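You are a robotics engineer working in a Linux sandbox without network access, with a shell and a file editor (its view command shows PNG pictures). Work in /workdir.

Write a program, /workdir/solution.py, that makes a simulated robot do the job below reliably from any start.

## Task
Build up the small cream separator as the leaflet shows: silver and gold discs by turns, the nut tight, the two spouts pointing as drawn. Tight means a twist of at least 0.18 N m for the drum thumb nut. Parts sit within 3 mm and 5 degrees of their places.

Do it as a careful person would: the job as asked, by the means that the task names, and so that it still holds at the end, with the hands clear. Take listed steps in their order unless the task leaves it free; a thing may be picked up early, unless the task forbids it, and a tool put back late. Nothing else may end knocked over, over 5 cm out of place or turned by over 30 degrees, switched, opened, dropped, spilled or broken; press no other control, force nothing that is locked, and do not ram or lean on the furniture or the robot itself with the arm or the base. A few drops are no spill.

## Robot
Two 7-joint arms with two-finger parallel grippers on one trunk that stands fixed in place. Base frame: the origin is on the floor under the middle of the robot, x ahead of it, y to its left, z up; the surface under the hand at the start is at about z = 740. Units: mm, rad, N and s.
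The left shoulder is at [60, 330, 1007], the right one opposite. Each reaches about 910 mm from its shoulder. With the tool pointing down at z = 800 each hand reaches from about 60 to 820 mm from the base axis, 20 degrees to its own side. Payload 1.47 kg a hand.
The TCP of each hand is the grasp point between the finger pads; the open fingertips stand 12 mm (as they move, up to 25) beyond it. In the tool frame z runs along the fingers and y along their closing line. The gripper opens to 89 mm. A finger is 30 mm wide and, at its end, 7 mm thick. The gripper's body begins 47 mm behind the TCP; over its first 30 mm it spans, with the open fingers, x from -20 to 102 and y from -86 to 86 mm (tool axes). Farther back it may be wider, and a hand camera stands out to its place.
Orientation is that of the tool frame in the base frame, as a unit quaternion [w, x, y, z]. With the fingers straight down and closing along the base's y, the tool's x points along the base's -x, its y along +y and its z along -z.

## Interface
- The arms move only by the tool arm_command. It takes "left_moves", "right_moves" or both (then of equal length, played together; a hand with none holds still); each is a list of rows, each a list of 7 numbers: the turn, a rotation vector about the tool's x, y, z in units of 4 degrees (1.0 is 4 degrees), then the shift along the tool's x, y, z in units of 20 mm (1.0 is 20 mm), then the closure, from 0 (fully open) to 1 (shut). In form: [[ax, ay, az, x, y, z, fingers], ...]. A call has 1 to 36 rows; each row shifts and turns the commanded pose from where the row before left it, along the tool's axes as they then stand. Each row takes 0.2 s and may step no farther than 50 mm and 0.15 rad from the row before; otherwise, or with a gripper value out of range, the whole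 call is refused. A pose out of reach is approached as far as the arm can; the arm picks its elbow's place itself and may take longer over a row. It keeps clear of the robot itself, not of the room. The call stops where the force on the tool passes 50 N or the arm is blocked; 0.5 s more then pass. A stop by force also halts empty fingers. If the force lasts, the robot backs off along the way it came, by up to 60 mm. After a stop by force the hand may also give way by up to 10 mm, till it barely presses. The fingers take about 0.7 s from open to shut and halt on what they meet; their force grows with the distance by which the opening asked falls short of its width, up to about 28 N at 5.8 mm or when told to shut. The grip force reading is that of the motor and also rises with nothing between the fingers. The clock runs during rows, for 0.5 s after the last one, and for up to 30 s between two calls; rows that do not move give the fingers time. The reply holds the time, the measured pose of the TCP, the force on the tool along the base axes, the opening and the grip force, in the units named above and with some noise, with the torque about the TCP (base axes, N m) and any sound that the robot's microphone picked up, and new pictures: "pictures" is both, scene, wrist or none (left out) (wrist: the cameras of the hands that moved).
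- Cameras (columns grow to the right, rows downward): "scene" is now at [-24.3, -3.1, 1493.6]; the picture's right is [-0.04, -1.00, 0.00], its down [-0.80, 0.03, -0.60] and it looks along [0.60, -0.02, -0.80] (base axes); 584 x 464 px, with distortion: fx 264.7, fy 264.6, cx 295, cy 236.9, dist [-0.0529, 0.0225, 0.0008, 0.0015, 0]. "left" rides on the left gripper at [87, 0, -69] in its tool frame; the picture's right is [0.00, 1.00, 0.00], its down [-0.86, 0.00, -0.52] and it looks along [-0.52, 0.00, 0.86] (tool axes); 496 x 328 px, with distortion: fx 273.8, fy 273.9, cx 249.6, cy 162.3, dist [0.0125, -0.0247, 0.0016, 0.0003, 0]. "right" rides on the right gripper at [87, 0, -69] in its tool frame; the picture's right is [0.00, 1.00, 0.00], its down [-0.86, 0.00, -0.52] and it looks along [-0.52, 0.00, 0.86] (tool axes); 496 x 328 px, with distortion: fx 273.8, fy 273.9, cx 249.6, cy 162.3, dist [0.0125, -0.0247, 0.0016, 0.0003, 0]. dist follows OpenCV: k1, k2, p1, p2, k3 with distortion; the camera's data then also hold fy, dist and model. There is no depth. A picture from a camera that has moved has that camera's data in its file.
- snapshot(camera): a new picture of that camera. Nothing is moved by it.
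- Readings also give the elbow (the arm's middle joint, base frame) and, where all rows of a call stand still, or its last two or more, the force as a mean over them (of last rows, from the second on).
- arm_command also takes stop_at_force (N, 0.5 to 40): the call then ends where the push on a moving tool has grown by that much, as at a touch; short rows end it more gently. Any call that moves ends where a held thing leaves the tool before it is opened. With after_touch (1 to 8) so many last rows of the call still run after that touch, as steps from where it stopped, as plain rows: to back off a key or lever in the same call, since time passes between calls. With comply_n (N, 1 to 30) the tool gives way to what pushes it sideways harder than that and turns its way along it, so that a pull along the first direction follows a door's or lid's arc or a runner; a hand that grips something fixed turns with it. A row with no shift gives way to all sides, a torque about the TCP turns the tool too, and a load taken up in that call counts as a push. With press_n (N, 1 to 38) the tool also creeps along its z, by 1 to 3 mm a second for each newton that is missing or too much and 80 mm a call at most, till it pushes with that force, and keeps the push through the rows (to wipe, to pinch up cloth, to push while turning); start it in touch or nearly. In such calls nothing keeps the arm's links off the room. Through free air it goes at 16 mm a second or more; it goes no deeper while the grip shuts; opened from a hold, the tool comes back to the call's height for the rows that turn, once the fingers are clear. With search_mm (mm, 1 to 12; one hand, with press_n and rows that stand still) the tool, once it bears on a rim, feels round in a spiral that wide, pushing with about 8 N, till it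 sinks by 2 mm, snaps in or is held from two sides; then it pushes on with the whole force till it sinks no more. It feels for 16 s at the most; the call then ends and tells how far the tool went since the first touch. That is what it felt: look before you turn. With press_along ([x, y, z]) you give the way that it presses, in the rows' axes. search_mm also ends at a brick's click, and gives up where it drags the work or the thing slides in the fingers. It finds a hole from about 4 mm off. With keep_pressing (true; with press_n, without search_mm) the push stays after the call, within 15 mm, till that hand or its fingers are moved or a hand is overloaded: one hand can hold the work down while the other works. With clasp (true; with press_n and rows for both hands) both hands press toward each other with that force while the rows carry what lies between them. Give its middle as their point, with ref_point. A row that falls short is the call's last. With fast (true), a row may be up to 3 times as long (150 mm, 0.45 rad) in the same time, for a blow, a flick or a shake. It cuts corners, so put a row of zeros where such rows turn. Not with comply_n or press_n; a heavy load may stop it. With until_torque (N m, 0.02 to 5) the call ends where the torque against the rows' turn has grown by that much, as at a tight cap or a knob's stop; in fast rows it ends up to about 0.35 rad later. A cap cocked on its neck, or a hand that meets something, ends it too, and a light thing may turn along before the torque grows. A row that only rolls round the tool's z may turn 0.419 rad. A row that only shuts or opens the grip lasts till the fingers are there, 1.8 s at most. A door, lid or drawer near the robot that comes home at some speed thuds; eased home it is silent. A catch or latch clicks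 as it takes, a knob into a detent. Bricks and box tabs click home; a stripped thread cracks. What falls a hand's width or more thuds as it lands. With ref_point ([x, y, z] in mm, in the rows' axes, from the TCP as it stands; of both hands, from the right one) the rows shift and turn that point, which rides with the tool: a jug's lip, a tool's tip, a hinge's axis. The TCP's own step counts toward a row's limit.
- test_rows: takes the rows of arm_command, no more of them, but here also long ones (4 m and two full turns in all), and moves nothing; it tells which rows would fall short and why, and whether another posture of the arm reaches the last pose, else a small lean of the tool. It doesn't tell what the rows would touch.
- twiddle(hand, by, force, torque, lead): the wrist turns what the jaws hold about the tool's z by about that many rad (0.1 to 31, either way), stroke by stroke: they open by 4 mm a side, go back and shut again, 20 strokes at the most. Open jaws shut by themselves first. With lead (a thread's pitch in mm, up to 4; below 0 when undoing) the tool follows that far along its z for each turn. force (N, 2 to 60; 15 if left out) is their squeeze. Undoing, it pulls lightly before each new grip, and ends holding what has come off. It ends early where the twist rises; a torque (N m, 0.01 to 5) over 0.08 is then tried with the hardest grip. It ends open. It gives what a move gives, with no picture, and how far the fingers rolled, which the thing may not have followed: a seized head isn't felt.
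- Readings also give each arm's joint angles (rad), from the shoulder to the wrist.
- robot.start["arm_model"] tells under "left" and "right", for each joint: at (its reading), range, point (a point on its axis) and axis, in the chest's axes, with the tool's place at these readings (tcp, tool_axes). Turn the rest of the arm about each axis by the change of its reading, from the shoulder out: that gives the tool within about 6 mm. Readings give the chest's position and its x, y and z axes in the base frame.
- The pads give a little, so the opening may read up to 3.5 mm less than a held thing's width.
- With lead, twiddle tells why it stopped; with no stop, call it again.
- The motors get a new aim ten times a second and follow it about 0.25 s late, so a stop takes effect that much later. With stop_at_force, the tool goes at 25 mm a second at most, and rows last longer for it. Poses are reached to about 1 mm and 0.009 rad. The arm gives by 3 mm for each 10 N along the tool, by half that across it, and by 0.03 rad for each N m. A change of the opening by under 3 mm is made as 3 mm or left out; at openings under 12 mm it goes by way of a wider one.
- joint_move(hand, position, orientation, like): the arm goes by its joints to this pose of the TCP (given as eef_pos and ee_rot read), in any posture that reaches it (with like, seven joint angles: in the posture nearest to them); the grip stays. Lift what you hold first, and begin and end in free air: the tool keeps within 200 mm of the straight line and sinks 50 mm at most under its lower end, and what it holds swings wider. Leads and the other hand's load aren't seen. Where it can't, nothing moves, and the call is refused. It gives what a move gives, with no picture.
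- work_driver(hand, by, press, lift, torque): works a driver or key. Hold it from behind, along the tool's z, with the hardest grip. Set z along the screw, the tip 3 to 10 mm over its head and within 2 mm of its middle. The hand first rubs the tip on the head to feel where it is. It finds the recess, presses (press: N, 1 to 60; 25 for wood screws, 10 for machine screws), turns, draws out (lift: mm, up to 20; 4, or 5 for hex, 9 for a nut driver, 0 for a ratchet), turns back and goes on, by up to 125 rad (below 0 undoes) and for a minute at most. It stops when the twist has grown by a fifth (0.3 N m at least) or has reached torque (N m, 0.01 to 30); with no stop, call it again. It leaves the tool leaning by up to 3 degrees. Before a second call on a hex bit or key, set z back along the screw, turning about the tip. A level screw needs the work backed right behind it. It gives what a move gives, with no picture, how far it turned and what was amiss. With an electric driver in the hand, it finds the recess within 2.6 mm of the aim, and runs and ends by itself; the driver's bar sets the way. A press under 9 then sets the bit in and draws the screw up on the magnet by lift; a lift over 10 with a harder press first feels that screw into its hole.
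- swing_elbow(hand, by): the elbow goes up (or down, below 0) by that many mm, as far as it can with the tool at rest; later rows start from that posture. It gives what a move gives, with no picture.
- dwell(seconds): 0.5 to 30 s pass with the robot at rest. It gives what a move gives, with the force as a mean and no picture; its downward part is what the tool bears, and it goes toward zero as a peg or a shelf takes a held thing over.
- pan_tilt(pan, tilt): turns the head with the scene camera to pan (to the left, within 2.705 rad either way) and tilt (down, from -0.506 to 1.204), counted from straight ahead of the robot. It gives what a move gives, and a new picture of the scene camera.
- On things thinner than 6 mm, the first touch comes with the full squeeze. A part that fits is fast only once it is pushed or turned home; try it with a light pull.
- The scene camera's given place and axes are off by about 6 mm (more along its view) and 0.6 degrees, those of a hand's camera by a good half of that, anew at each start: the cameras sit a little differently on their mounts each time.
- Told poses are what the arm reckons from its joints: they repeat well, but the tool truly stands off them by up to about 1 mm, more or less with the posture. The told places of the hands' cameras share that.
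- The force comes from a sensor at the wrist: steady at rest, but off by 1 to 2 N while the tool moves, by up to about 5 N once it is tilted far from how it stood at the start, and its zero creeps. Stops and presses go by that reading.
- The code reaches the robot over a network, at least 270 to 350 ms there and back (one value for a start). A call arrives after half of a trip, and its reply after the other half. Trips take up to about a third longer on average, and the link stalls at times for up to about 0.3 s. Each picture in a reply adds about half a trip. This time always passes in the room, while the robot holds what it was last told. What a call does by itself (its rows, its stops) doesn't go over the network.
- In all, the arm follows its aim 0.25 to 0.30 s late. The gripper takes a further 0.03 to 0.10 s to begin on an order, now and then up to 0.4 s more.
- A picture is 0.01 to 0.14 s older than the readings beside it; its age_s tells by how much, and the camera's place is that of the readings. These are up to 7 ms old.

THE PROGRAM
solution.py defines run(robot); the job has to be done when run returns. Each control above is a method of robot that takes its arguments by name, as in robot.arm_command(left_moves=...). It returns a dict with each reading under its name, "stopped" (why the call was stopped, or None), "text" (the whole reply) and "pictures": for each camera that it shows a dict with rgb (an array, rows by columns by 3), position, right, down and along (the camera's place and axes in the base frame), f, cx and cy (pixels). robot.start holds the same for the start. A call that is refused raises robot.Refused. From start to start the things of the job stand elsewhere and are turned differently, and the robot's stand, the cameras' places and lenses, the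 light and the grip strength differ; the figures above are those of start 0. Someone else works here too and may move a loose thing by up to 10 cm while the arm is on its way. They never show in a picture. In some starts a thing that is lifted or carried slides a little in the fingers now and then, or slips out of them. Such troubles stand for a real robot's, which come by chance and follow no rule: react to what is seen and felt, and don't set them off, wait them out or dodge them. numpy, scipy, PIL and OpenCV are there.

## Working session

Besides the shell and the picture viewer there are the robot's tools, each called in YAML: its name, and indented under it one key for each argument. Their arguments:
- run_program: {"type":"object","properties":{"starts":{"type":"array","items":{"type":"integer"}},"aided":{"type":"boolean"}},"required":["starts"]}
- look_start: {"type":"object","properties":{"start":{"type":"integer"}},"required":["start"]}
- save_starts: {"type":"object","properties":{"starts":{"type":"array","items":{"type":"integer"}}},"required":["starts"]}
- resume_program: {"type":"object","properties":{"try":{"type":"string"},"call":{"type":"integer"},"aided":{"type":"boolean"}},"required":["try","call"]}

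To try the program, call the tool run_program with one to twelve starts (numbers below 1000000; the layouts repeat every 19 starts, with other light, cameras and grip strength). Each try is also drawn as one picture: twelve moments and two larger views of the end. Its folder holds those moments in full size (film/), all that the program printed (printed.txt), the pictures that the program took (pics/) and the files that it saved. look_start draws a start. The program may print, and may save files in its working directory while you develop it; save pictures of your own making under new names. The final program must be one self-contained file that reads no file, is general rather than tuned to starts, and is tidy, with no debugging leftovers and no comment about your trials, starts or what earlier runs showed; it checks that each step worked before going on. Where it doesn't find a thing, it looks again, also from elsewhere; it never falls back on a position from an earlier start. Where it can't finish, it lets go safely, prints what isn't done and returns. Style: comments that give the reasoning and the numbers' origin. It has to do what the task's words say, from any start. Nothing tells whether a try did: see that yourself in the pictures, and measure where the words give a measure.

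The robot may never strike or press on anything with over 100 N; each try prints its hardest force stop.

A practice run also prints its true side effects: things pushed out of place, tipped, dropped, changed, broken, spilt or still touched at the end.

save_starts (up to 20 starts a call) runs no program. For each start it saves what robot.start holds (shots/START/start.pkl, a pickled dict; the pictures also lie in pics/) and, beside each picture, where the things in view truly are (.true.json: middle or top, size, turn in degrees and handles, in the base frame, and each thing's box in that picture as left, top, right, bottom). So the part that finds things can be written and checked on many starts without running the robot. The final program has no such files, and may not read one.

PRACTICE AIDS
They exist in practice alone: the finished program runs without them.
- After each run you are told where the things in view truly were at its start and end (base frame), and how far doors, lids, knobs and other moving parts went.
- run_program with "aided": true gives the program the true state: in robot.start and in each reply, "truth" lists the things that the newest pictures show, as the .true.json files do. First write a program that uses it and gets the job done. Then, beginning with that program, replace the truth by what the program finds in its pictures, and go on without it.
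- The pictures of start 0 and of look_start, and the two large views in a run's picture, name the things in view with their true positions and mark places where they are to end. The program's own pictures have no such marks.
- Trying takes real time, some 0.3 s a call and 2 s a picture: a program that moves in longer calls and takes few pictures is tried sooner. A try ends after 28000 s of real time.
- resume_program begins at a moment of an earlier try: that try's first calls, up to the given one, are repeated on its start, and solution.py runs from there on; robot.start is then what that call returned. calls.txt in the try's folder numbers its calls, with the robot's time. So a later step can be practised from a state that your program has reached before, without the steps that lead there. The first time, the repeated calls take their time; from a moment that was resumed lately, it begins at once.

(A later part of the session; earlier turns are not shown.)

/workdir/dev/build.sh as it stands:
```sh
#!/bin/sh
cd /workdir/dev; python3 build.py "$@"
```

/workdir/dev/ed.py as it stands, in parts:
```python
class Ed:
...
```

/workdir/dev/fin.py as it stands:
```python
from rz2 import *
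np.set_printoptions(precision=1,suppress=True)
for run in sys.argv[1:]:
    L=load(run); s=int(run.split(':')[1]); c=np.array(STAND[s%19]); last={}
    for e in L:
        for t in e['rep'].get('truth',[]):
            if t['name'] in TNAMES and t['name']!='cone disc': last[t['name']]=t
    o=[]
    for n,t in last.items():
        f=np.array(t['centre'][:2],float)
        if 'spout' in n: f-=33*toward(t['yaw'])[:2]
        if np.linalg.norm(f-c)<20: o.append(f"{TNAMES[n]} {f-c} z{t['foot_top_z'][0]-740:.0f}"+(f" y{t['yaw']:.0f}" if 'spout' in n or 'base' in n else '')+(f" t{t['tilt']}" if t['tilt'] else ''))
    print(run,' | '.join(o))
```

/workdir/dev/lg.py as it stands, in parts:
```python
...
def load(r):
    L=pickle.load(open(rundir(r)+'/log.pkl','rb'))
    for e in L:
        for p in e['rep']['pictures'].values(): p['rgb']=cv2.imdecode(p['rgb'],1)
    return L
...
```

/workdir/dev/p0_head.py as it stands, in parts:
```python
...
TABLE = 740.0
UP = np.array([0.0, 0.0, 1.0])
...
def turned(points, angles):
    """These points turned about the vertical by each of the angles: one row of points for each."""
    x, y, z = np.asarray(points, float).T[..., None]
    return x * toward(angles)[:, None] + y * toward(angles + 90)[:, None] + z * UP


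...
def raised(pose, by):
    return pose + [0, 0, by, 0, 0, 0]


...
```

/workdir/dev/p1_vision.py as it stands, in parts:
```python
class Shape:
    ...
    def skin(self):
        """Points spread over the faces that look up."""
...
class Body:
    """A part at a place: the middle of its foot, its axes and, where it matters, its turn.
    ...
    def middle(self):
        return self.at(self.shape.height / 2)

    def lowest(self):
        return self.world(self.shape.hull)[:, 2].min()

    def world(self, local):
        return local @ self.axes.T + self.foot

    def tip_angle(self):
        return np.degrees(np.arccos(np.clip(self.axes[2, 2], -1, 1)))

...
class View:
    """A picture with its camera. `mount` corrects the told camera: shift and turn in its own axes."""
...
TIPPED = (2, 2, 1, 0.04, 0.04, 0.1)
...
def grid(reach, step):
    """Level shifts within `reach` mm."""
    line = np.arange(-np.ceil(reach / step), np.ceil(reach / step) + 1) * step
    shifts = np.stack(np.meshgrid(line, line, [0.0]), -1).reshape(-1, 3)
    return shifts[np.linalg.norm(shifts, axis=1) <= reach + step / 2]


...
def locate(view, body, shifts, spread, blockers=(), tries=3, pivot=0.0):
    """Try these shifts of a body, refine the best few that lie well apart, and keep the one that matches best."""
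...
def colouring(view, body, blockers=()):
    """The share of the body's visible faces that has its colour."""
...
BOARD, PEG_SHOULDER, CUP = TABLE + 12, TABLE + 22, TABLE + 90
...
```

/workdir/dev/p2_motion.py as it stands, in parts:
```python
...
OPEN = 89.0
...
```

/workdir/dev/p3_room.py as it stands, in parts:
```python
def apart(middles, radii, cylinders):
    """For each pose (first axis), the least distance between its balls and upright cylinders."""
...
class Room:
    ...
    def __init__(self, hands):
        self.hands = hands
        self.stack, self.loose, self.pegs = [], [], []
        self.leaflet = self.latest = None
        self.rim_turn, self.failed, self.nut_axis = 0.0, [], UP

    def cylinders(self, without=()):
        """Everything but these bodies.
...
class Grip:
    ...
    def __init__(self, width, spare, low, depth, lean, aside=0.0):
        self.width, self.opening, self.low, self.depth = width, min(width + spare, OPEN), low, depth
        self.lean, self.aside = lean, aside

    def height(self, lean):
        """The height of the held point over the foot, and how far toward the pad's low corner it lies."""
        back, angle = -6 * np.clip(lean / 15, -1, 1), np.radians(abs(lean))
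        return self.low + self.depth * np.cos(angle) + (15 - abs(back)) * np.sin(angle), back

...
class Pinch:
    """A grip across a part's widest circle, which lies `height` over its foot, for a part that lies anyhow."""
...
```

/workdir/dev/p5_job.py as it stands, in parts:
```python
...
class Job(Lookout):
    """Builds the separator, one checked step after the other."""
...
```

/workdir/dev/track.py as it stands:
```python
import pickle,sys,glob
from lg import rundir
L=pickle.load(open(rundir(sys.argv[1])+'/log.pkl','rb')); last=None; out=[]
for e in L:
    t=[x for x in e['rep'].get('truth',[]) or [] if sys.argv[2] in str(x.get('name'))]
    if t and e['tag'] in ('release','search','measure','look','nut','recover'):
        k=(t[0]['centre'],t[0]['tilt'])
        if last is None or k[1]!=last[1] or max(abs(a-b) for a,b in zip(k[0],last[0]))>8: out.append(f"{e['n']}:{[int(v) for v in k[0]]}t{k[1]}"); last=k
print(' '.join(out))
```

```bash
cd /workdir/dev; cat > /tmp/e.py <<'EOF'
from ed import Ed
with Ed('p1_vision.py') as r:
    r('''    points = body.world(body.shape.skin())
''','''    points = body.world(body.shape.skin())
    if body.kind == "nut" and body.tip_angle() > 45:
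        # Polished brass shows its colour only where it faces up.
        points = body.world(turned([(13.1, 0, 4), (13.1, 0, 9)], np.arange(0, 360, 4.0)).reshape(-1, 3))
        points = points[points[:, 2] > points[:, 2].max() - 5]
''')
with Ed('p3_room.py') as r:
    r('''# From this far over its grip the open fingers clear a part, and the camera shows all of it.
LOOK_RISE = 65
''','')
    r('''class Grip:
''','''# From this far over its grip the open fingers clear a part, and the camera shows all of it.
LOOK_RISE = 65


class Grip:
''')
    r('''        self.lean, self.aside = lean, aside
''','''        self.lean, self.aside, self.rise = lean, aside, LOOK_RISE
''')
    r('picks, LOOK_RISE, grip.opening','picks, grip.rise, grip.opening')
    r('poses, LOOK_RISE, pinch.opening','poses, pinch.rise, pinch.opening')
    r('''    def __init__(self, width, height):
        self.width, self.height, self.opening = width, height, min(width + 18, OPEN)
''','''    def __init__(self, width, height, rise=LOOK_RISE):
        self.width, self.height, self.opening, self.rise = width, height, min(width + 18, OPEN), rise
''')
    r('''where the fingers have room to lean far.
END_PINCH = Pinch(26.4, 11)''','''where the fingers have room to lean far.
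# A hand that leans so far sees it only from a lesser height.
END_PINCH = Pinch(26.4, 11, 40)''')
    r('np.arange(-60.0, 81, 5)','np.arange(-60.0, 86, 5)')
    r('''    def free_pegs(self):
''','''    def by_pegs(self, point):
        """Whether a point is on or at the pegs' board, whose corners lie 65 mm from the nearest peg."""
        return any(np.linalg.norm(point - peg) < 90 for peg in self.pegs)

    def free_pegs(self):
''')
with Ed('p4_look.py') as r:
    r('''any(np.linalg.norm(point - peg) < 90 for peg in self.room.pegs)
''','''self.room.by_pegs(point)
''')
    r('''            for guess, point, floor in sorted(guesses, key=lambda guess: -guess[0].merit)[:2]:
''','''            # A peg's wood is much like brass, so what lies on the mat comes first.
            guesses.sort(key=lambda guess: 0.2 * (kind == "nut" and self.room.by_pegs(guess[1])) - guess[0].merit)
            for guess, point, floor in guesses[:2]:
''')
    r('''        rest = min((TABLE, BOARD, PEG_SHOULDER), key=lambda level: abs(level - body.lowest()))
        if abs(rest - body.lowest()) < 4:
''','''        # Views that are nearly alike tell the height poorly, but with nothing near it a part can only be on the table.
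        alone = apart((body.middle() - 200 * UP)[None, None], 0, self.room.cylinders()[:-1])[0] > body.shape.radius + 10
        rest = TABLE if alone else min((TABLE, BOARD, PEG_SHOULDER), key=lambda level: abs(level - body.lowest()))
        if alone or abs(rest - body.lowest()) < 4:
''')
with Ed('p5_job.py') as r:
    r('raised(transfer.pick, LOOK_RISE)','raised(transfer.pick, transfer.grip.rise)')
    r('(LOOK_RISE - 10) * way_up','(transfer.grip.rise - 10) * way_up')
EOF
PYTHONPATH=. python3 /tmp/e.py; ./build.sh; timeout 550 python3 dry3.py | cut -d'|' -f1 | tr '\n' ' '; python3 - <<'EOF'
from core import *
from lg import load
L=load('34:60'); 
import pickle
S=pickle.load(open('/workdir/runs/033_start60/states.pkl','rb'))[151]
for n in (102,107,110,111,112,122,127,128):
    e=L[n-1]; (c,p),=e['rep']['pictures'].items(); v=View(p,np.array(S['mounts'][c=='right']))
    b=Body('nut',[0,0,0],Rotation.from_euler('ZY',[-16,90],degrees=True).as_matrix()); b.foot+=np.array([744.5,18,753])-b.middle()
    s=locate(v,b,grid(8,1),TIPPED,pivot=6.5); print(n,s.middle(),round(s.merit,2),colouring(v,s))
EOF
```

```text
0 r85>-40=55d10,  1 r85>-40=55d10,  2 r85>-40=55d10,  3 r85>-40=55d10,  4 r85>-40=55d10,  5 r85>-35=60d9,  6 r85>-40=55d10,  7 r85>-40=55d10,  8 l85>-40=55d10,  9 r85>-40=55d10,  10 r85>-40=55d10,  11 l85>-40=55d10,  12 r85>-40=55d10,  13 r85>-40=55d10,  14 r85>-40=55d10,  15 r85>-40=55d10,  16 l85>-40=55d10,  17 r85>-40=55d10,  18 r85>-35=60d9,  102 [744.    17.73 753.01] 0.82 1.0
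107 [744.18  17.97 753.  ] 0.82 1.0
110 [742.76  13.18 753.03] 0.75 0.84
111 [743.88  17.14 753.03] 0.77 1.0
112 [743.64  17.01 753.07] 0.89 1.0
122 [743.59  17.21 753.  ] 0.73 1.0
127 [743.92  17.45 753.01] 0.77 1.0
128 [743.77  17.36 753.09] 0.94 1.0
```

```bash
cd /workdir/dev; cat > flip.txt <<'EOF'
_inst2 = Job.install
def inst2(self, kind, seat):
    if kind == "nut" and not hasattr(self, "flipped"):
        self.flipped = True; self.room.nut_axis = -UP
    _inst2(self, kind, seat)
Job.install = inst2
EOF
./build.sh inject=0.0001 count=9 exp=flip.txt
```

```text
(no output)
```

run_program:
  starts: [31,33,35,38,41,43]
  aided: true

```text
start 31: the program ran to its end; ended at 751 s after 183 calls; force stops 0; side effects: none; picture: runs/035_start31/film.png
truly, at the start (base frame, mm): drum base middle [621.0, 2.0, 779.0], turned 51.0 degrees; cone disc middle [452.0, 216.0, 771.0], turned -89.0 degrees; cone disc middle [362.0, 303.0, 771.0], turned -89.0 degrees; cone disc middle [365.0, 127.0, 771.0], turned -89.0 degrees; cone disc middle [453.0, 128.0, 771.0], turned -89.0 degrees; cone disc middle [364.0, 215.0, 771.0], turned -89.0 degrees; top disc middle [450.0, 304.0, 775.0], turned -89.0 degrees; drum hood middle [433.0, -62.0, 770.0], turned 151.0 degrees; milk spout middle [405.0, -304.0, 759.0], turned 162.0 degrees; cream spout middle [580.0, -308.0, 759.0], turned -90.0 degrees; float chamber middle [499.0, -514.0, 762.0], turned 107.0 degrees; float middle [711.0, -324.0, 752.0], turned 47.0 degrees; milk tank middle [654.0, 276.0, 794.0], turned 84.0 degrees; drum thumb nut middle [586.0, 128.0, 746.0], turned -172.0 degrees; peg board middle [408.0, 215.0, 760.0], turned -89.0 degrees; separator stand crank middle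 [652.0, -100.0, 781.0], turned to 0.0 degrees (shut 0.0, open 360.0)
truly, at the end (base frame, mm): drum base middle [549.0, -100.0, 874.0], turned 90.0 degrees; drum hood middle [550.0, -101.0, 873.0], turned 141.0 degrees; milk spout middle [405.0, -304.0, 759.0], turned 162.0 degrees; cream spout middle [580.0, -308.0, 759.0], turned -90.0 degrees; float chamber middle [499.0, -514.0, 762.0], turned 107.0 degrees; float middle [711.0, -324.0, 752.0], turned 47.0 degrees; milk tank middle [654.0, 276.0, 794.0], turned 84.0 degrees; drum thumb nut middle [549.0, -100.0, 910.0], turned -44.0 degrees; separator stand crank middle [652.0, -100.0, 781.0], turned to 0.0 degrees (shut 0.0, open 360.0); peg board middle [408.0, 215.0, 760.0], turned -89.0 degrees
truly, parts that move: separator stand crank turns from 0 (shut) to 360 (open) degrees: 0 at the start, 0 to 0 on the way, 0 at the end
calls 183 cpu 45.2

start 33: the program ran to its end; ended at 995 s after 232 calls; force stops 0; side effects: none; picture: runs/035_start33/film.png
truly, at the start (base frame, mm): drum base middle [496.0, -34.0, 779.0], turned -114.0 degrees; cone disc middle [560.0, 170.0, 771.0], turned -84.0 degrees; cone disc middle [464.0, 249.0, 771.0], turned -84.0 degrees; cone disc middle [482.0, 74.0, 771.0], turned -84.0 degrees; cone disc middle [570.0, 83.0, 771.0], turned -84.0 degrees; cone disc middle [473.0, 161.0, 771.0], turned -84.0 degrees; top disc middle [551.0, 258.0, 775.0], turned -84.0 degrees; drum hood middle [525.0, -190.0, 770.0], turned -3.0 degrees; milk spout middle [491.0, -368.0, 759.0], turned -93.0 degrees; cream spout middle [739.0, -304.0, 759.0], turned -103.0 degrees; float chamber middle [580.0, -559.0, 762.0], turned 172.0 degrees; float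 middle [602.0, -321.0, 752.0], turned 84.0 degrees; milk tank middle [791.0, 104.0, 794.0], turned -129.0 degrees; drum thumb nut middle [628.0, -11.0, 746.0], turned 91.0 degrees; peg board middle [517.0, 166.0, 760.0], turned -84.0 degrees
truly, at the end (base frame, mm): drum base middle [649.0, -150.0, 874.0], turned -89.0 degrees; cone disc middle [649.0, -151.0, 874.0], turned -118.0 degrees; cone disc middle [649.0, -151.0, 854.0], turned -112.0 degrees; cone disc middle [650.0, -151.0, 859.0], turned -106.0 degrees; cone disc middle [649.0, -151.0, 864.0], turned -118.0 degrees; drum hood middle [650.0, -150.0, 873.0], turned -52.0 degrees; milk spout middle [491.0, -368.0, 759.0], turned -93.0 degrees; cream spout middle [739.0, -304.0, 759.0], turned -103.0 degrees; float chamber middle [580.0, -559.0, 762.0], turned 172.0 degrees; float middle [602.0, -321.0, 752.0], turned 84.0 degrees; milk tank middle [791.0, 104.0, 794.0], turned -129.0 degrees; drum thumb nut middle [649.0, -150.0, 910.0], turned 120.0 degrees; separator stand crank middle [752.0, -150.0, 781.0], turned to 0.0 degrees (shut 0.0, open 360.0); peg board middle [517.0, 166.0, 760.0], turned -84.0 degrees
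truly, parts that move: separator stand crank turns from 0 (shut) to 360 (open) degrees: 0 at the start, 0 to 0 on the way, 0 at the end
calls 232 cpu 64.9

start 35: the program ran to its end; ended at 1042 s after 237 calls; force stops 0; side effects: none; picture: runs/035_start35/film.png
truly, at the start (base frame, mm): drum base middle [378.0, 118.0, 779.0], turned 118.0 degrees; cone disc middle [458.0, 311.0, 771.0], turned -91.0 degrees; cone disc middle [372.0, 400.0, 771.0], turned -91.0 degrees; cone disc middle [369.0, 224.0, 771.0], turned -91.0 degrees; cone disc middle [457.0, 223.0, 771.0], turned -91.0 degrees; cone disc middle [370.0, 312.0, 771.0], turned -91.0 degrees; top disc middle [460.0, 399.0, 775.0], turned -91.0 degrees; drum hood middle [357.0, -44.0, 770.0], turned -29.0 degrees; milk spout middle [405.0, -220.0, 759.0], turned 159.0 degrees; cream spout middle [640.0, -218.0, 759.0], turned -100.0 degrees; float chamber middle [528.0, -427.0, 762.0], turned 27.0 degrees; float middle [664.0, -394.0, 752.0], turned -54.0 degrees; milk tank middle [642.0, 312.0, 794.0], turned 148.0 degrees; drum thumb nut middle [789.0, 63.0, 746.0], turned -122.0 degrees; peg board middle [414.0, 311.0, 760.0], turned -91.0 degrees; separator stand crank middle [652.0, 0.0, 781.0], turned to 0.0 degrees (shut 0.0, open 360.0)
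truly, at the end (base frame, mm): drum base middle [550.0, 0.0, 874.0], turned 88.0 degrees; drum hood middle [549.0, 0.0, 873.0], turned -41.0 degrees; milk spout middle [405.0, -220.0, 759.0], turned 159.0 degrees; cream spout middle [640.0, -218.0, 759.0], turned -100.0 degrees; float chamber middle [528.0, -427.0, 762.0], turned 27.0 degrees; float middle [664.0, -394.0, 752.0], turned -54.0 degrees; milk tank middle [642.0, 312.0, 794.0], turned 148.0 degrees; drum thumb nut middle [550.0, 0.0, 910.0], turned 9.0 degrees; separator stand crank middle [652.0, 0.0, 781.0], turned to 0.0 degrees (shut 0.0, open 360.0); peg board middle [414.0, 311.0, 760.0], turned -91.0 degrees
truly, parts that move: separator stand crank turns from 0 (shut) to 360 (open) degrees: 0 at the start, 0 to 0 on the way, 0 at the end
calls 237 cpu 62.3

start 38: the program ran to its end; ended at 710 s after 176 calls; force stops 0; side effects: none; picture: runs/035_start38/film.png
truly, at the start (base frame, mm): drum base middle [410.0, 112.0, 779.0], turned 74.0 degrees; cone disc middle [484.0, 314.0, 771.0], turned -110.0 degrees; cone disc middle [431.0, 426.0, 771.0], turned -110.0 degrees; cone disc middle [372.0, 261.0, 771.0], turned -110.0 degrees; cone disc middle [455.0, 231.0, 771.0], turned -110.0 degrees; cone disc middle [402.0, 343.0, 771.0], turned -110.0 degrees; top disc middle [514.0, 397.0, 775.0], turned -110.0 degrees; drum hood middle [409.0, -40.0, 770.0], turned -78.0 degrees; milk spout middle [408.0, -219.0, 759.0], turned -87.0 degrees; cream spout middle [589.0, -114.0, 760.0], turned 176.0 degrees; float chamber middle [492.0, -398.0, 762.0], turned -10.0 degrees; float middle [641.0, -352.0, 752.0], turned 78.0 degrees; milk tank middle [798.0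, 233.0, 794.0], turned 46.0 degrees; drum thumb nut middle [525.0, 149.0, 746.0], turned -61.0 degrees; peg board middle [443.0, 329.0, 760.0], turned -110.0 degrees; separator stand crank middle [652.0, 0.0, 781.0], turned to 0.0 degrees (shut 0.0, open 360.0)
truly, at the end (base frame, mm): drum base middle [550.0, 0.0, 874.0], turned 88.0 degrees; drum hood middle [549.0, -1.0, 873.0], turned -68.0 degrees; milk spout middle [408.0, -219.0, 759.0], turned -87.0 degrees; cream spout middle [589.0, -114.0, 760.0], turned 176.0 degrees; float chamber middle [492.0, -398.0, 762.0], turned -10.0 degrees; float middle [641.0, -352.0, 752.0], turned 78.0 degrees; milk tank middle [798.0, 233.0, 794.0], turned 46.0 degrees; drum thumb nut middle [550.0, 0.0, 910.0], turned 174.0 degrees; separator stand crank middle [652.0, 0.0, 781.0], turned to 0.0 degrees (shut 0.0, open 360.0); separator leaflet middle [840.0, -218.0, 873.0], turned -90.0 degrees; peg board middle [443.0, 329.0, 760.0], turned -110.0 degrees
truly, parts that move: separator stand crank turns from 0 (shut) to 360 (open) degrees: 0 at the start, 0 to 0 on the way, 0 at the end
calls 176 cpu 45.1

start 41: the program ran to its end; ended at 805 s after 199 calls; force stops 0; side effects: none; picture: runs/035_start41/film.png
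truly, at the start (base frame, mm): drum base middle [524.0, -146.0, 779.0], turned -25.0 degrees; cone disc middle [581.0, 196.0, 771.0], turned -87.0 degrees; cone disc middle [488.0, 279.0, 771.0], turned -87.0 degrees; cone disc middle [497.0, 103.0, 771.0], turned -87.0 degrees; cone disc middle [585.0, 108.0, 771.0], turned -87.0 degrees; cone disc middle [493.0, 191.0, 771.0], turned -87.0 degrees; top disc middle [576.0, 284.0, 775.0], turned -87.0 degrees; drum hood middle [486.0, -253.0, 770.0], turned 71.0 degrees; milk spout middle [511.0, -396.0, 759.0], turned -180.0 degrees; cream spout middle [730.0, -329.0, 759.0], turned -160.0 degrees; float chamber middle [489.0, -544.0, 762.0], turned 171.0 degrees; float middle [784.0, -460.0, 752.0], turned -84.0 degrees; milk tank middle [908.0, 171.0, 794.0], turned 68.0 degrees; drum thumb nut middle [546.0, -26.0, 746.0], turned -127.0 degrees; peg board middle [537.0, 193.0, 760.0], turned -87.0 degrees
truly, at the end (base frame, mm): drum base middle [650.0, -100.0, 874.0], turned -1.0 degrees; drum hood middle [651.0, -100.0, 873.0], turned 81.0 degrees; milk spout middle [511.0, -396.0, 759.0], turned -180.0 degrees; cream spout middle [730.0, -329.0, 759.0], turned -160.0 degrees; float chamber middle [489.0, -544.0, 762.0], turned 171.0 degrees; float middle [784.0, -460.0, 752.0], turned -84.0 degrees; milk tank middle [908.0, 171.0, 794.0], turned 68.0 degrees; drum thumb nut middle [650.0, -100.0, 910.0], turned -9.0 degrees; separator stand crank middle [752.0, -100.0, 781.0], turned to 0.0 degrees (shut 0.0, open 360.0); peg board middle [537.0, 193.0, 760.0], turned -87.0 degrees
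truly, parts that move: separator stand crank turns from 0 (shut) to 360 (open) degrees: 0 at the start, 0 to 0 on the way, 0 at the end
calls 199 cpu 47.4

start 43: the program ran to its end; ended at 707 s after 181 calls; force stops 0; side effects: none; picture: runs/035_start43/film.png
truly, at the start (base frame, mm): drum base middle [423.0, -84.0, 779.0], turned -87.0 degrees; cone disc middle [558.0, 109.0, 771.0], turned -96.0 degrees; cone disc middle [479.0, 205.0, 771.0], turned -96.0 degrees; cone disc middle [462.0, 30.0, 771.0], turned -96.0 degrees; cone disc middle [549.0, 21.0, 771.0], turned -96.0 degrees; cone disc middle [470.0, 117.0, 771.0], turned -96.0 degrees; top disc middle [567.0, 196.0, 775.0], turned -96.0 degrees; drum hood middle [448.0, -221.0, 770.0], turned -5.0 degrees; milk spout middle [465.0, -399.0, 759.0], turned -51.0 degrees; cream spout middle [690.0, -317.0, 759.0], turned -73.0 degrees; float chamber middle [500.0, -635.0, 762.0], turned 64.0 degrees; float middle [710.0, -473.0, 752.0], turned 58.0 degrees; milk tank middle [758.0, 204.0, 794.0], turned 126.0 degrees; drum thumb nut middle [784.0, -68.0, 746.0], turned 78.0 degrees; peg board middle [514.0, 113.0, 760.0], turned -96.0 degrees
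truly, at the end (base frame, mm): drum base middle [600.0, -150.0, 874.0], turned -91.0 degrees; cone disc middle [600.0, -150.0, 864.0], turned -87.0 degrees; cone disc middle [600.0, -150.0, 854.0], turned -86.0 degrees; cone disc middle [599.0, -150.0, 859.0], turned -87.0 degrees; cone disc middle [601.0, -149.0, 874.0], turned -97.0 degrees; top disc middle [601.0, -149.0, 883.0], turned -127.0 degrees; drum hood middle [600.0, -149.0, 873.0], turned -14.0 degrees; milk spout middle [465.0, -399.0, 759.0], turned -51.0 degrees; cream spout middle [690.0, -317.0, 759.0], turned -73.0 degrees; float chamber middle [500.0, -635.0, 762.0], turned 64.0 degrees; float middle [710.0, -473.0, 752.0], turned 58.0 degrees; milk tank middle [758.0, 204.0, 794.0], turned 126.0 degrees; drum thumb nut middle [600.0, -150.0, 910.0], turned 136.0 degrees; separator stand crank middle [702.0, -150.0, 781.0], turned to 0.0 degrees (shut 0.0, open 360.0); peg board middle [514.0, 113.0, 760.0], turned -96.0 degrees; separator leaflet middle [904.0, -364.0, 873.0], turned -90.0 degrees
truly, parts that move: separator stand crank turns from 0 (shut) to 360 (open) degrees: 0 at the start, 0 to 0 on the way, 0 at the end
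calls 181 cpu 48.4
```

```bash
cd /workdir/dev; ls ../runs | tail -7; for s in 31 33 35 38 41 43; do echo "-- $s"; python3 track.py 35:$s nut; sed -n '/===== nut/,$p' ../runs/035_start$s/dbg.txt | grep -E "=====|TROUBLE|swung|measure nut|GAVE|Traceback|placed" | sed -E 's/ +/ /g' | cut -c1-150; done
```

```text
034_start60
035_start31
035_start33
035_start35
035_start38
035_start41
035_start43
-- 31
28:[586, 128, 746]t0 151:[709, -69, 746]t0 167:[550, -100, 916]t0
[141] ===== nut left [585.5 117.69 770.46 -90. -40. 0. ] [680. -20. 769.03 -59.46 65. 0. ] 54.94
[150] swung [ 0.4 -0.6 -0.73 -0.02 -0.21 -0.04] 26.4 104.95
[157] measure nut [709.28 -69.69 745.94] tip 0.86 low -0.76 1.0
[157] ===== nut right [709.37 -69.66 768.2 41.83 0. 0. ] [550.82 -99.05 930.96 25.18 0. 0. ] -49.86
[166] placed 10.21 [ 0.1 0.4 -0.2] 26.0 [0. 0. 0.]
-- 33
30:[628, -11, 746]t0 142:[519, -150, 754]t79 143:[520, -148, 754]t90 158:[514, -82, 746]t180 173:[650, -151, 910]t180 198:[477, -40, 746]t0 213:[650, -150, 916]t0
[133] ===== nut right [612.06 -7.76 767.1 -15. 60. 0. ] [ 520. -120. 772.87 69.52 -40. 0. ] 56.5
[141] swung [ 0.2 0.1 0.83 -0.44 -0.09 -0.26] 26.0 99.79
[149] measure nut [ 519.45 -148.41 752.85] tip 88.7 low -0.39 0.87
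[149] ===== nut right [ 515.03 -155.31 769.93 57.36 45. 0. ] [520. -80. 773.32 28.51 -30. 0. ] -29.56
[157] swung [-1.6 -0.3 -0.02 0.53 0.24 0.17] 26.8 13.7
[163] measure nut [513.53 -82.65 745.42] tip 0.88 low -1.28 1.0
[163] ===== nut right [513.61 -82.59 768.2 28.59 0. 0. ] [ 650.37 -150.34 931.09 16.91 0. 0. ] -57.27
[172] placed -0.01 [0. 0.4 0.4] 26.8 [0. 0. 0.]
[180] TROUBLE the nut turns freely on the stem and has to be turned over 
[189] ===== nut right [ 637.65 -138.62 923.02 -45. 85. 0. ] [480. -40. 772.87 19.61 -40. 0. ] 20.74
[197] swung [-0.7 -0.6 0.63 0.15 0.01 0.08] 26.4 125.62
[203] measure nut [476.64 -40.38 745.38] tip 0.87 low -1.31 1.0
[203] ===== nut right [476.69 -40.3 768.2 34.79 0. 0. ] [ 650.37 -150.34 931.09 46.91 0. 0. ] -54.86
[212] placed 10.37 [0.3 0.1 0.3] 26.8 [0. 0. 0.]
-- 35
28:[789, 63, 746]t0 143:[362, 77, 746]t180 158:[550, 0, 910]t180 183:[340, -59, 754]t90 200:[352, 49, 746]t0 218:[550, 0, 916]t0
[133] ===== nut left [780.91 77. 768.23 -60. 55. -0. ] [360. 80. 772.87 -39.78 -40. 0. ] 55.79
[142] swung [ 0.9 -0.7 0.03 0.07 0.02 0.24] 26.7 95.04
[148] measure nut [361.08 77.01 746.7 ] tip 1.1 low -0.05 1.0
[148] ===== nut left [361.18 76.94 768.2 -40.01 0. 0. ] [549.42 -0.23 931.19 -33.99 0. 0. ] -57.37
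[157] placed 0.41 [ 0.5 -0.7 0.4] 26.7 [0. 0. 0.]
[165] TROUBLE the nut turns freely on the stem and has to be turned over 
[173] ===== nut right [553.78 -17.72 923.46 105. 85. -0. ] [360. -40. 772.87 44.03 -40. 0. ] 24.23
[182] swung [0.9 0.9 0.73 0.29 0.08 0.24] 26.1 125.05
[190] measure nut [339.92 -58.12 753.22] tip 88.76 low -0.02 0.72
[190] ===== nut left [336.25 -61.45 770.77 42.25 35. 0. ] [360. 40. 772.87 -44. -40. 0. ] -21.98
[199] swung [-0.5 0.2 0.13 -0.01 0.01 -0.01] 26.1 13.67
[207] measure nut [351.66 48.68 746.86] tip 0.52 low 0.24 1.0
[207] ===== nut right [351.71 48.65 768.2 52.39 0. 0. ] [549.42 -0.23 931.19 33.98 0. 0. ] -55.19
[217] placed 10.32 [-0.1 0.6 0.6] 26.7 [0. 0. 0.]
-- 38
28:[525, 149, 746]t0 140:[672, 273, 746]t0 157:[550, 0, 916]t0 172:[550, -1, 910]t1 173:[550, -1, 910]t0
[131] ===== nut left [530.98 145.48 770.45 -15. -40. 0. ] [660. 320. 769.03 -75.95 65. 0. ] 51.38
[139] swung [-0.2 0.4 -0.63 0.23 -0.02 -0.04] 26.0 104.86
[145] measure nut [671.49 272.75 746.54] tip 1.14 low -0.22 0.98
[145] ===== nut left [671.62 272.72 768.2 124.65 0. 0. ] [549.82 -0.74 931.26 -34.02 0. 0. ] -43.9
[156] placed 8.54 [0.3 0. 0.1] 26.8 [0. 0. 0.]
-- 41
30:[546, -26, 746]t0 150:[752, -33, 746]t0 167:[540, -21, 746]t0 180:[650, -100, 916]t0
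[140] ===== nut left [ 541.77 -34.78 770.45 -120. -40. 0. ] [720. 20. 769.03 -55.16 65. 0. ] 55.47
[149] swung [-0.2 0.1 -0.13 -0.31 0.11 0.52] 26.8 104.81
[155] measure nut [752.11 -32.2 747.33] tip 0.25 low 0.77 1.0
[155] ===== nut left [749.98 -27.03 772.32 -67.63 32. 0. ] [539.62 -14.4 772.32 -86.09 32. 0. ] -25.92
[166] placed -0.2 [-0.3 0.5 0.4] 26.8 [0. 0. 0.]
[168] ===== nut right [540.18 -19.91 768.2 32.83 0. 0. ] [649.65 -99.26 931.4 21.36 0. 0. ] -57.27
[179] placed 9.27 [ 0.2 -0.1 0.2] 26.8 [0. 0. 0.]
-- 43
30:[784, -68, 746]t0 150:[436, -235, 746]t0 165:[600, -150, 916]t0
[141] ===== nut right [764.47 -63.08 765.74 -15. 65. -0. ] [ 480. -260. 772.87 -35.54 -40. 0. ] 55.49
[149] swung [ 0.6 -0.2 0.03 0.04 0.33 0.07] 26.8 104.67
[155] measure nut [ 435.92 -233.96 746.41] tip 6.73 low -1.58 0.93
[155] ===== nut right [ 436.37 -233.35 769.73 14.4 0. 0. ] [ 600.2 -150.56 930.99 -11.62 0. 0. ] -54.58
[164] placed 9.68 [ 0.1 -0.4 0.1] 26.8 [0. 0. 0.]
```

```bash
cd /workdir/dev; python3 track.py 33:61 "milk spout"; sed -n '/\[199\]/,/\[208\]/p' ../runs/033_start61/dbg.txt | cut -c1-170; python3 track.py 33:65 "cream spout"; sed -n '/\[177\]/,/\[186\]/p' ../runs/033_start65/dbg.txt | cut -c1-170; python3 fin.py 33:55 33:58 33:59 33:61 33:65 33:66; ./build.sh
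```

```text
30:[404, -370, 759]t0 203:[461, -302, 759]t0 219:[528, -128, 864]t2 232:[528, -128, 863]t0
[199] check nut [ 0.   -0.    2.19] tip 0.64 0.92 1.0
[199] ===== milk right [ 440.29 -297.8   788.87  138.57    0.      0.  ] [ 553.33 -204.96  893.33    2.57    0.      0.  ] -43.15
[200] look milk [-1.23  1.23 -0.28] 0.97 0.95
[200]   trough -0.75
[202] TROUBLE the fingers met something over the milk spout 
[207] search ['milk'] [ 403.13 -337.28  740.  ] 0
[208]   stock milk [ 457. -274.  740.] 0.98
32:[709, -299, 759]t0 181:[737, -227, 759]t0 197:[577, -124, 893]t0
[177] check milk [-0.22 -0.19  0.72] tip 0.38 0.97 1.0
[177]   trough 135.75
[177] ===== cream right [ 708.59 -216.91  788.82   15.24    0.      0.  ] [604.52 -46.88 922.4   -5.01   0.     0.  ] -54.07
[178] look cream [0.26 0.44 0.2 ] 0.98 1.0
[178]   trough 0.25
[180] TROUBLE the fingers met something over the cream spout 
[185] search ['cream'] [ 723.12 -268.85  740.  ] 0
[186]   stock cream [ 750. -197.  740.] 0.93
33:55 base [0. 0.] z95 y-91 | top [-1.  1.] z130 | hood [0. 0.] z103 | milk [1.3 0.7] z104 y135 | cream [0.7 0.9] z134 y-136 | chamber [1. 0.] z164 | float [0. 1.] z183 | tank [ 1. -1.] z201 | nut [0. 0.] z163
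33:58 base [-1.  1.] z95 y179 | top [0. 0.] z130 | hood [0. 0.] z103 | milk [0.3 0.7] z104 y135 | cream [0.9 1.7] z134 y-134 | chamber [1. 0.] z164 | float [1. 2.] z183 | tank [0. 0.] z201 | nut [-1.  1.] z163
33:59 base [ 0. -1.] z95 y-90 | top [-1. -1.] z130 | hood [-1. -1.] z103 | milk [ 0.3 -0.3] z104 y135 | cream [ 0.3 -0.7] z134 y-135 | chamber [1. 0.] z164 | float [0. 0.] z183 | tank [0. 0.] z201 | nut [ 0. -1.] z163
33:61 base [0. 0.] z95 y89 | top [0. 0.] z130 | hood [ 0. -1.] z103 | milk [ 1.3 -1.3] z104 y135 | cream [-0.1 -0.3] z134 y-134 | chamber [0. 0.] z164 | float [1. 0.] z183 | tank [0. 0.] z201 | nut [0. 0.] z163
33:65 base [-1.  0.] z95 y88 | top [-1.  1.] z130 | hood [0. 1.] z103 | milk [ 0.7 -0.9] z104 y136 | cream [ 0.3 -0.7] z134 y-135 | chamber [ 1. -1.] z164 | float [0. 0.] z183 | tank [0. 0.] z201 | nut [-1.  0.] z163
33:66 base [0. 0.] z95 y176 | top [0. 0.] z130 | hood [1. 0.] z103 | milk [1.1 0.5] z104 y137 | cream [0.3 0.3] z134 y-135 | chamber [0. 0.] z164 | float [0. 0.] z183 | tank [0. 0.] z201 | nut [0. 0.] z163
```

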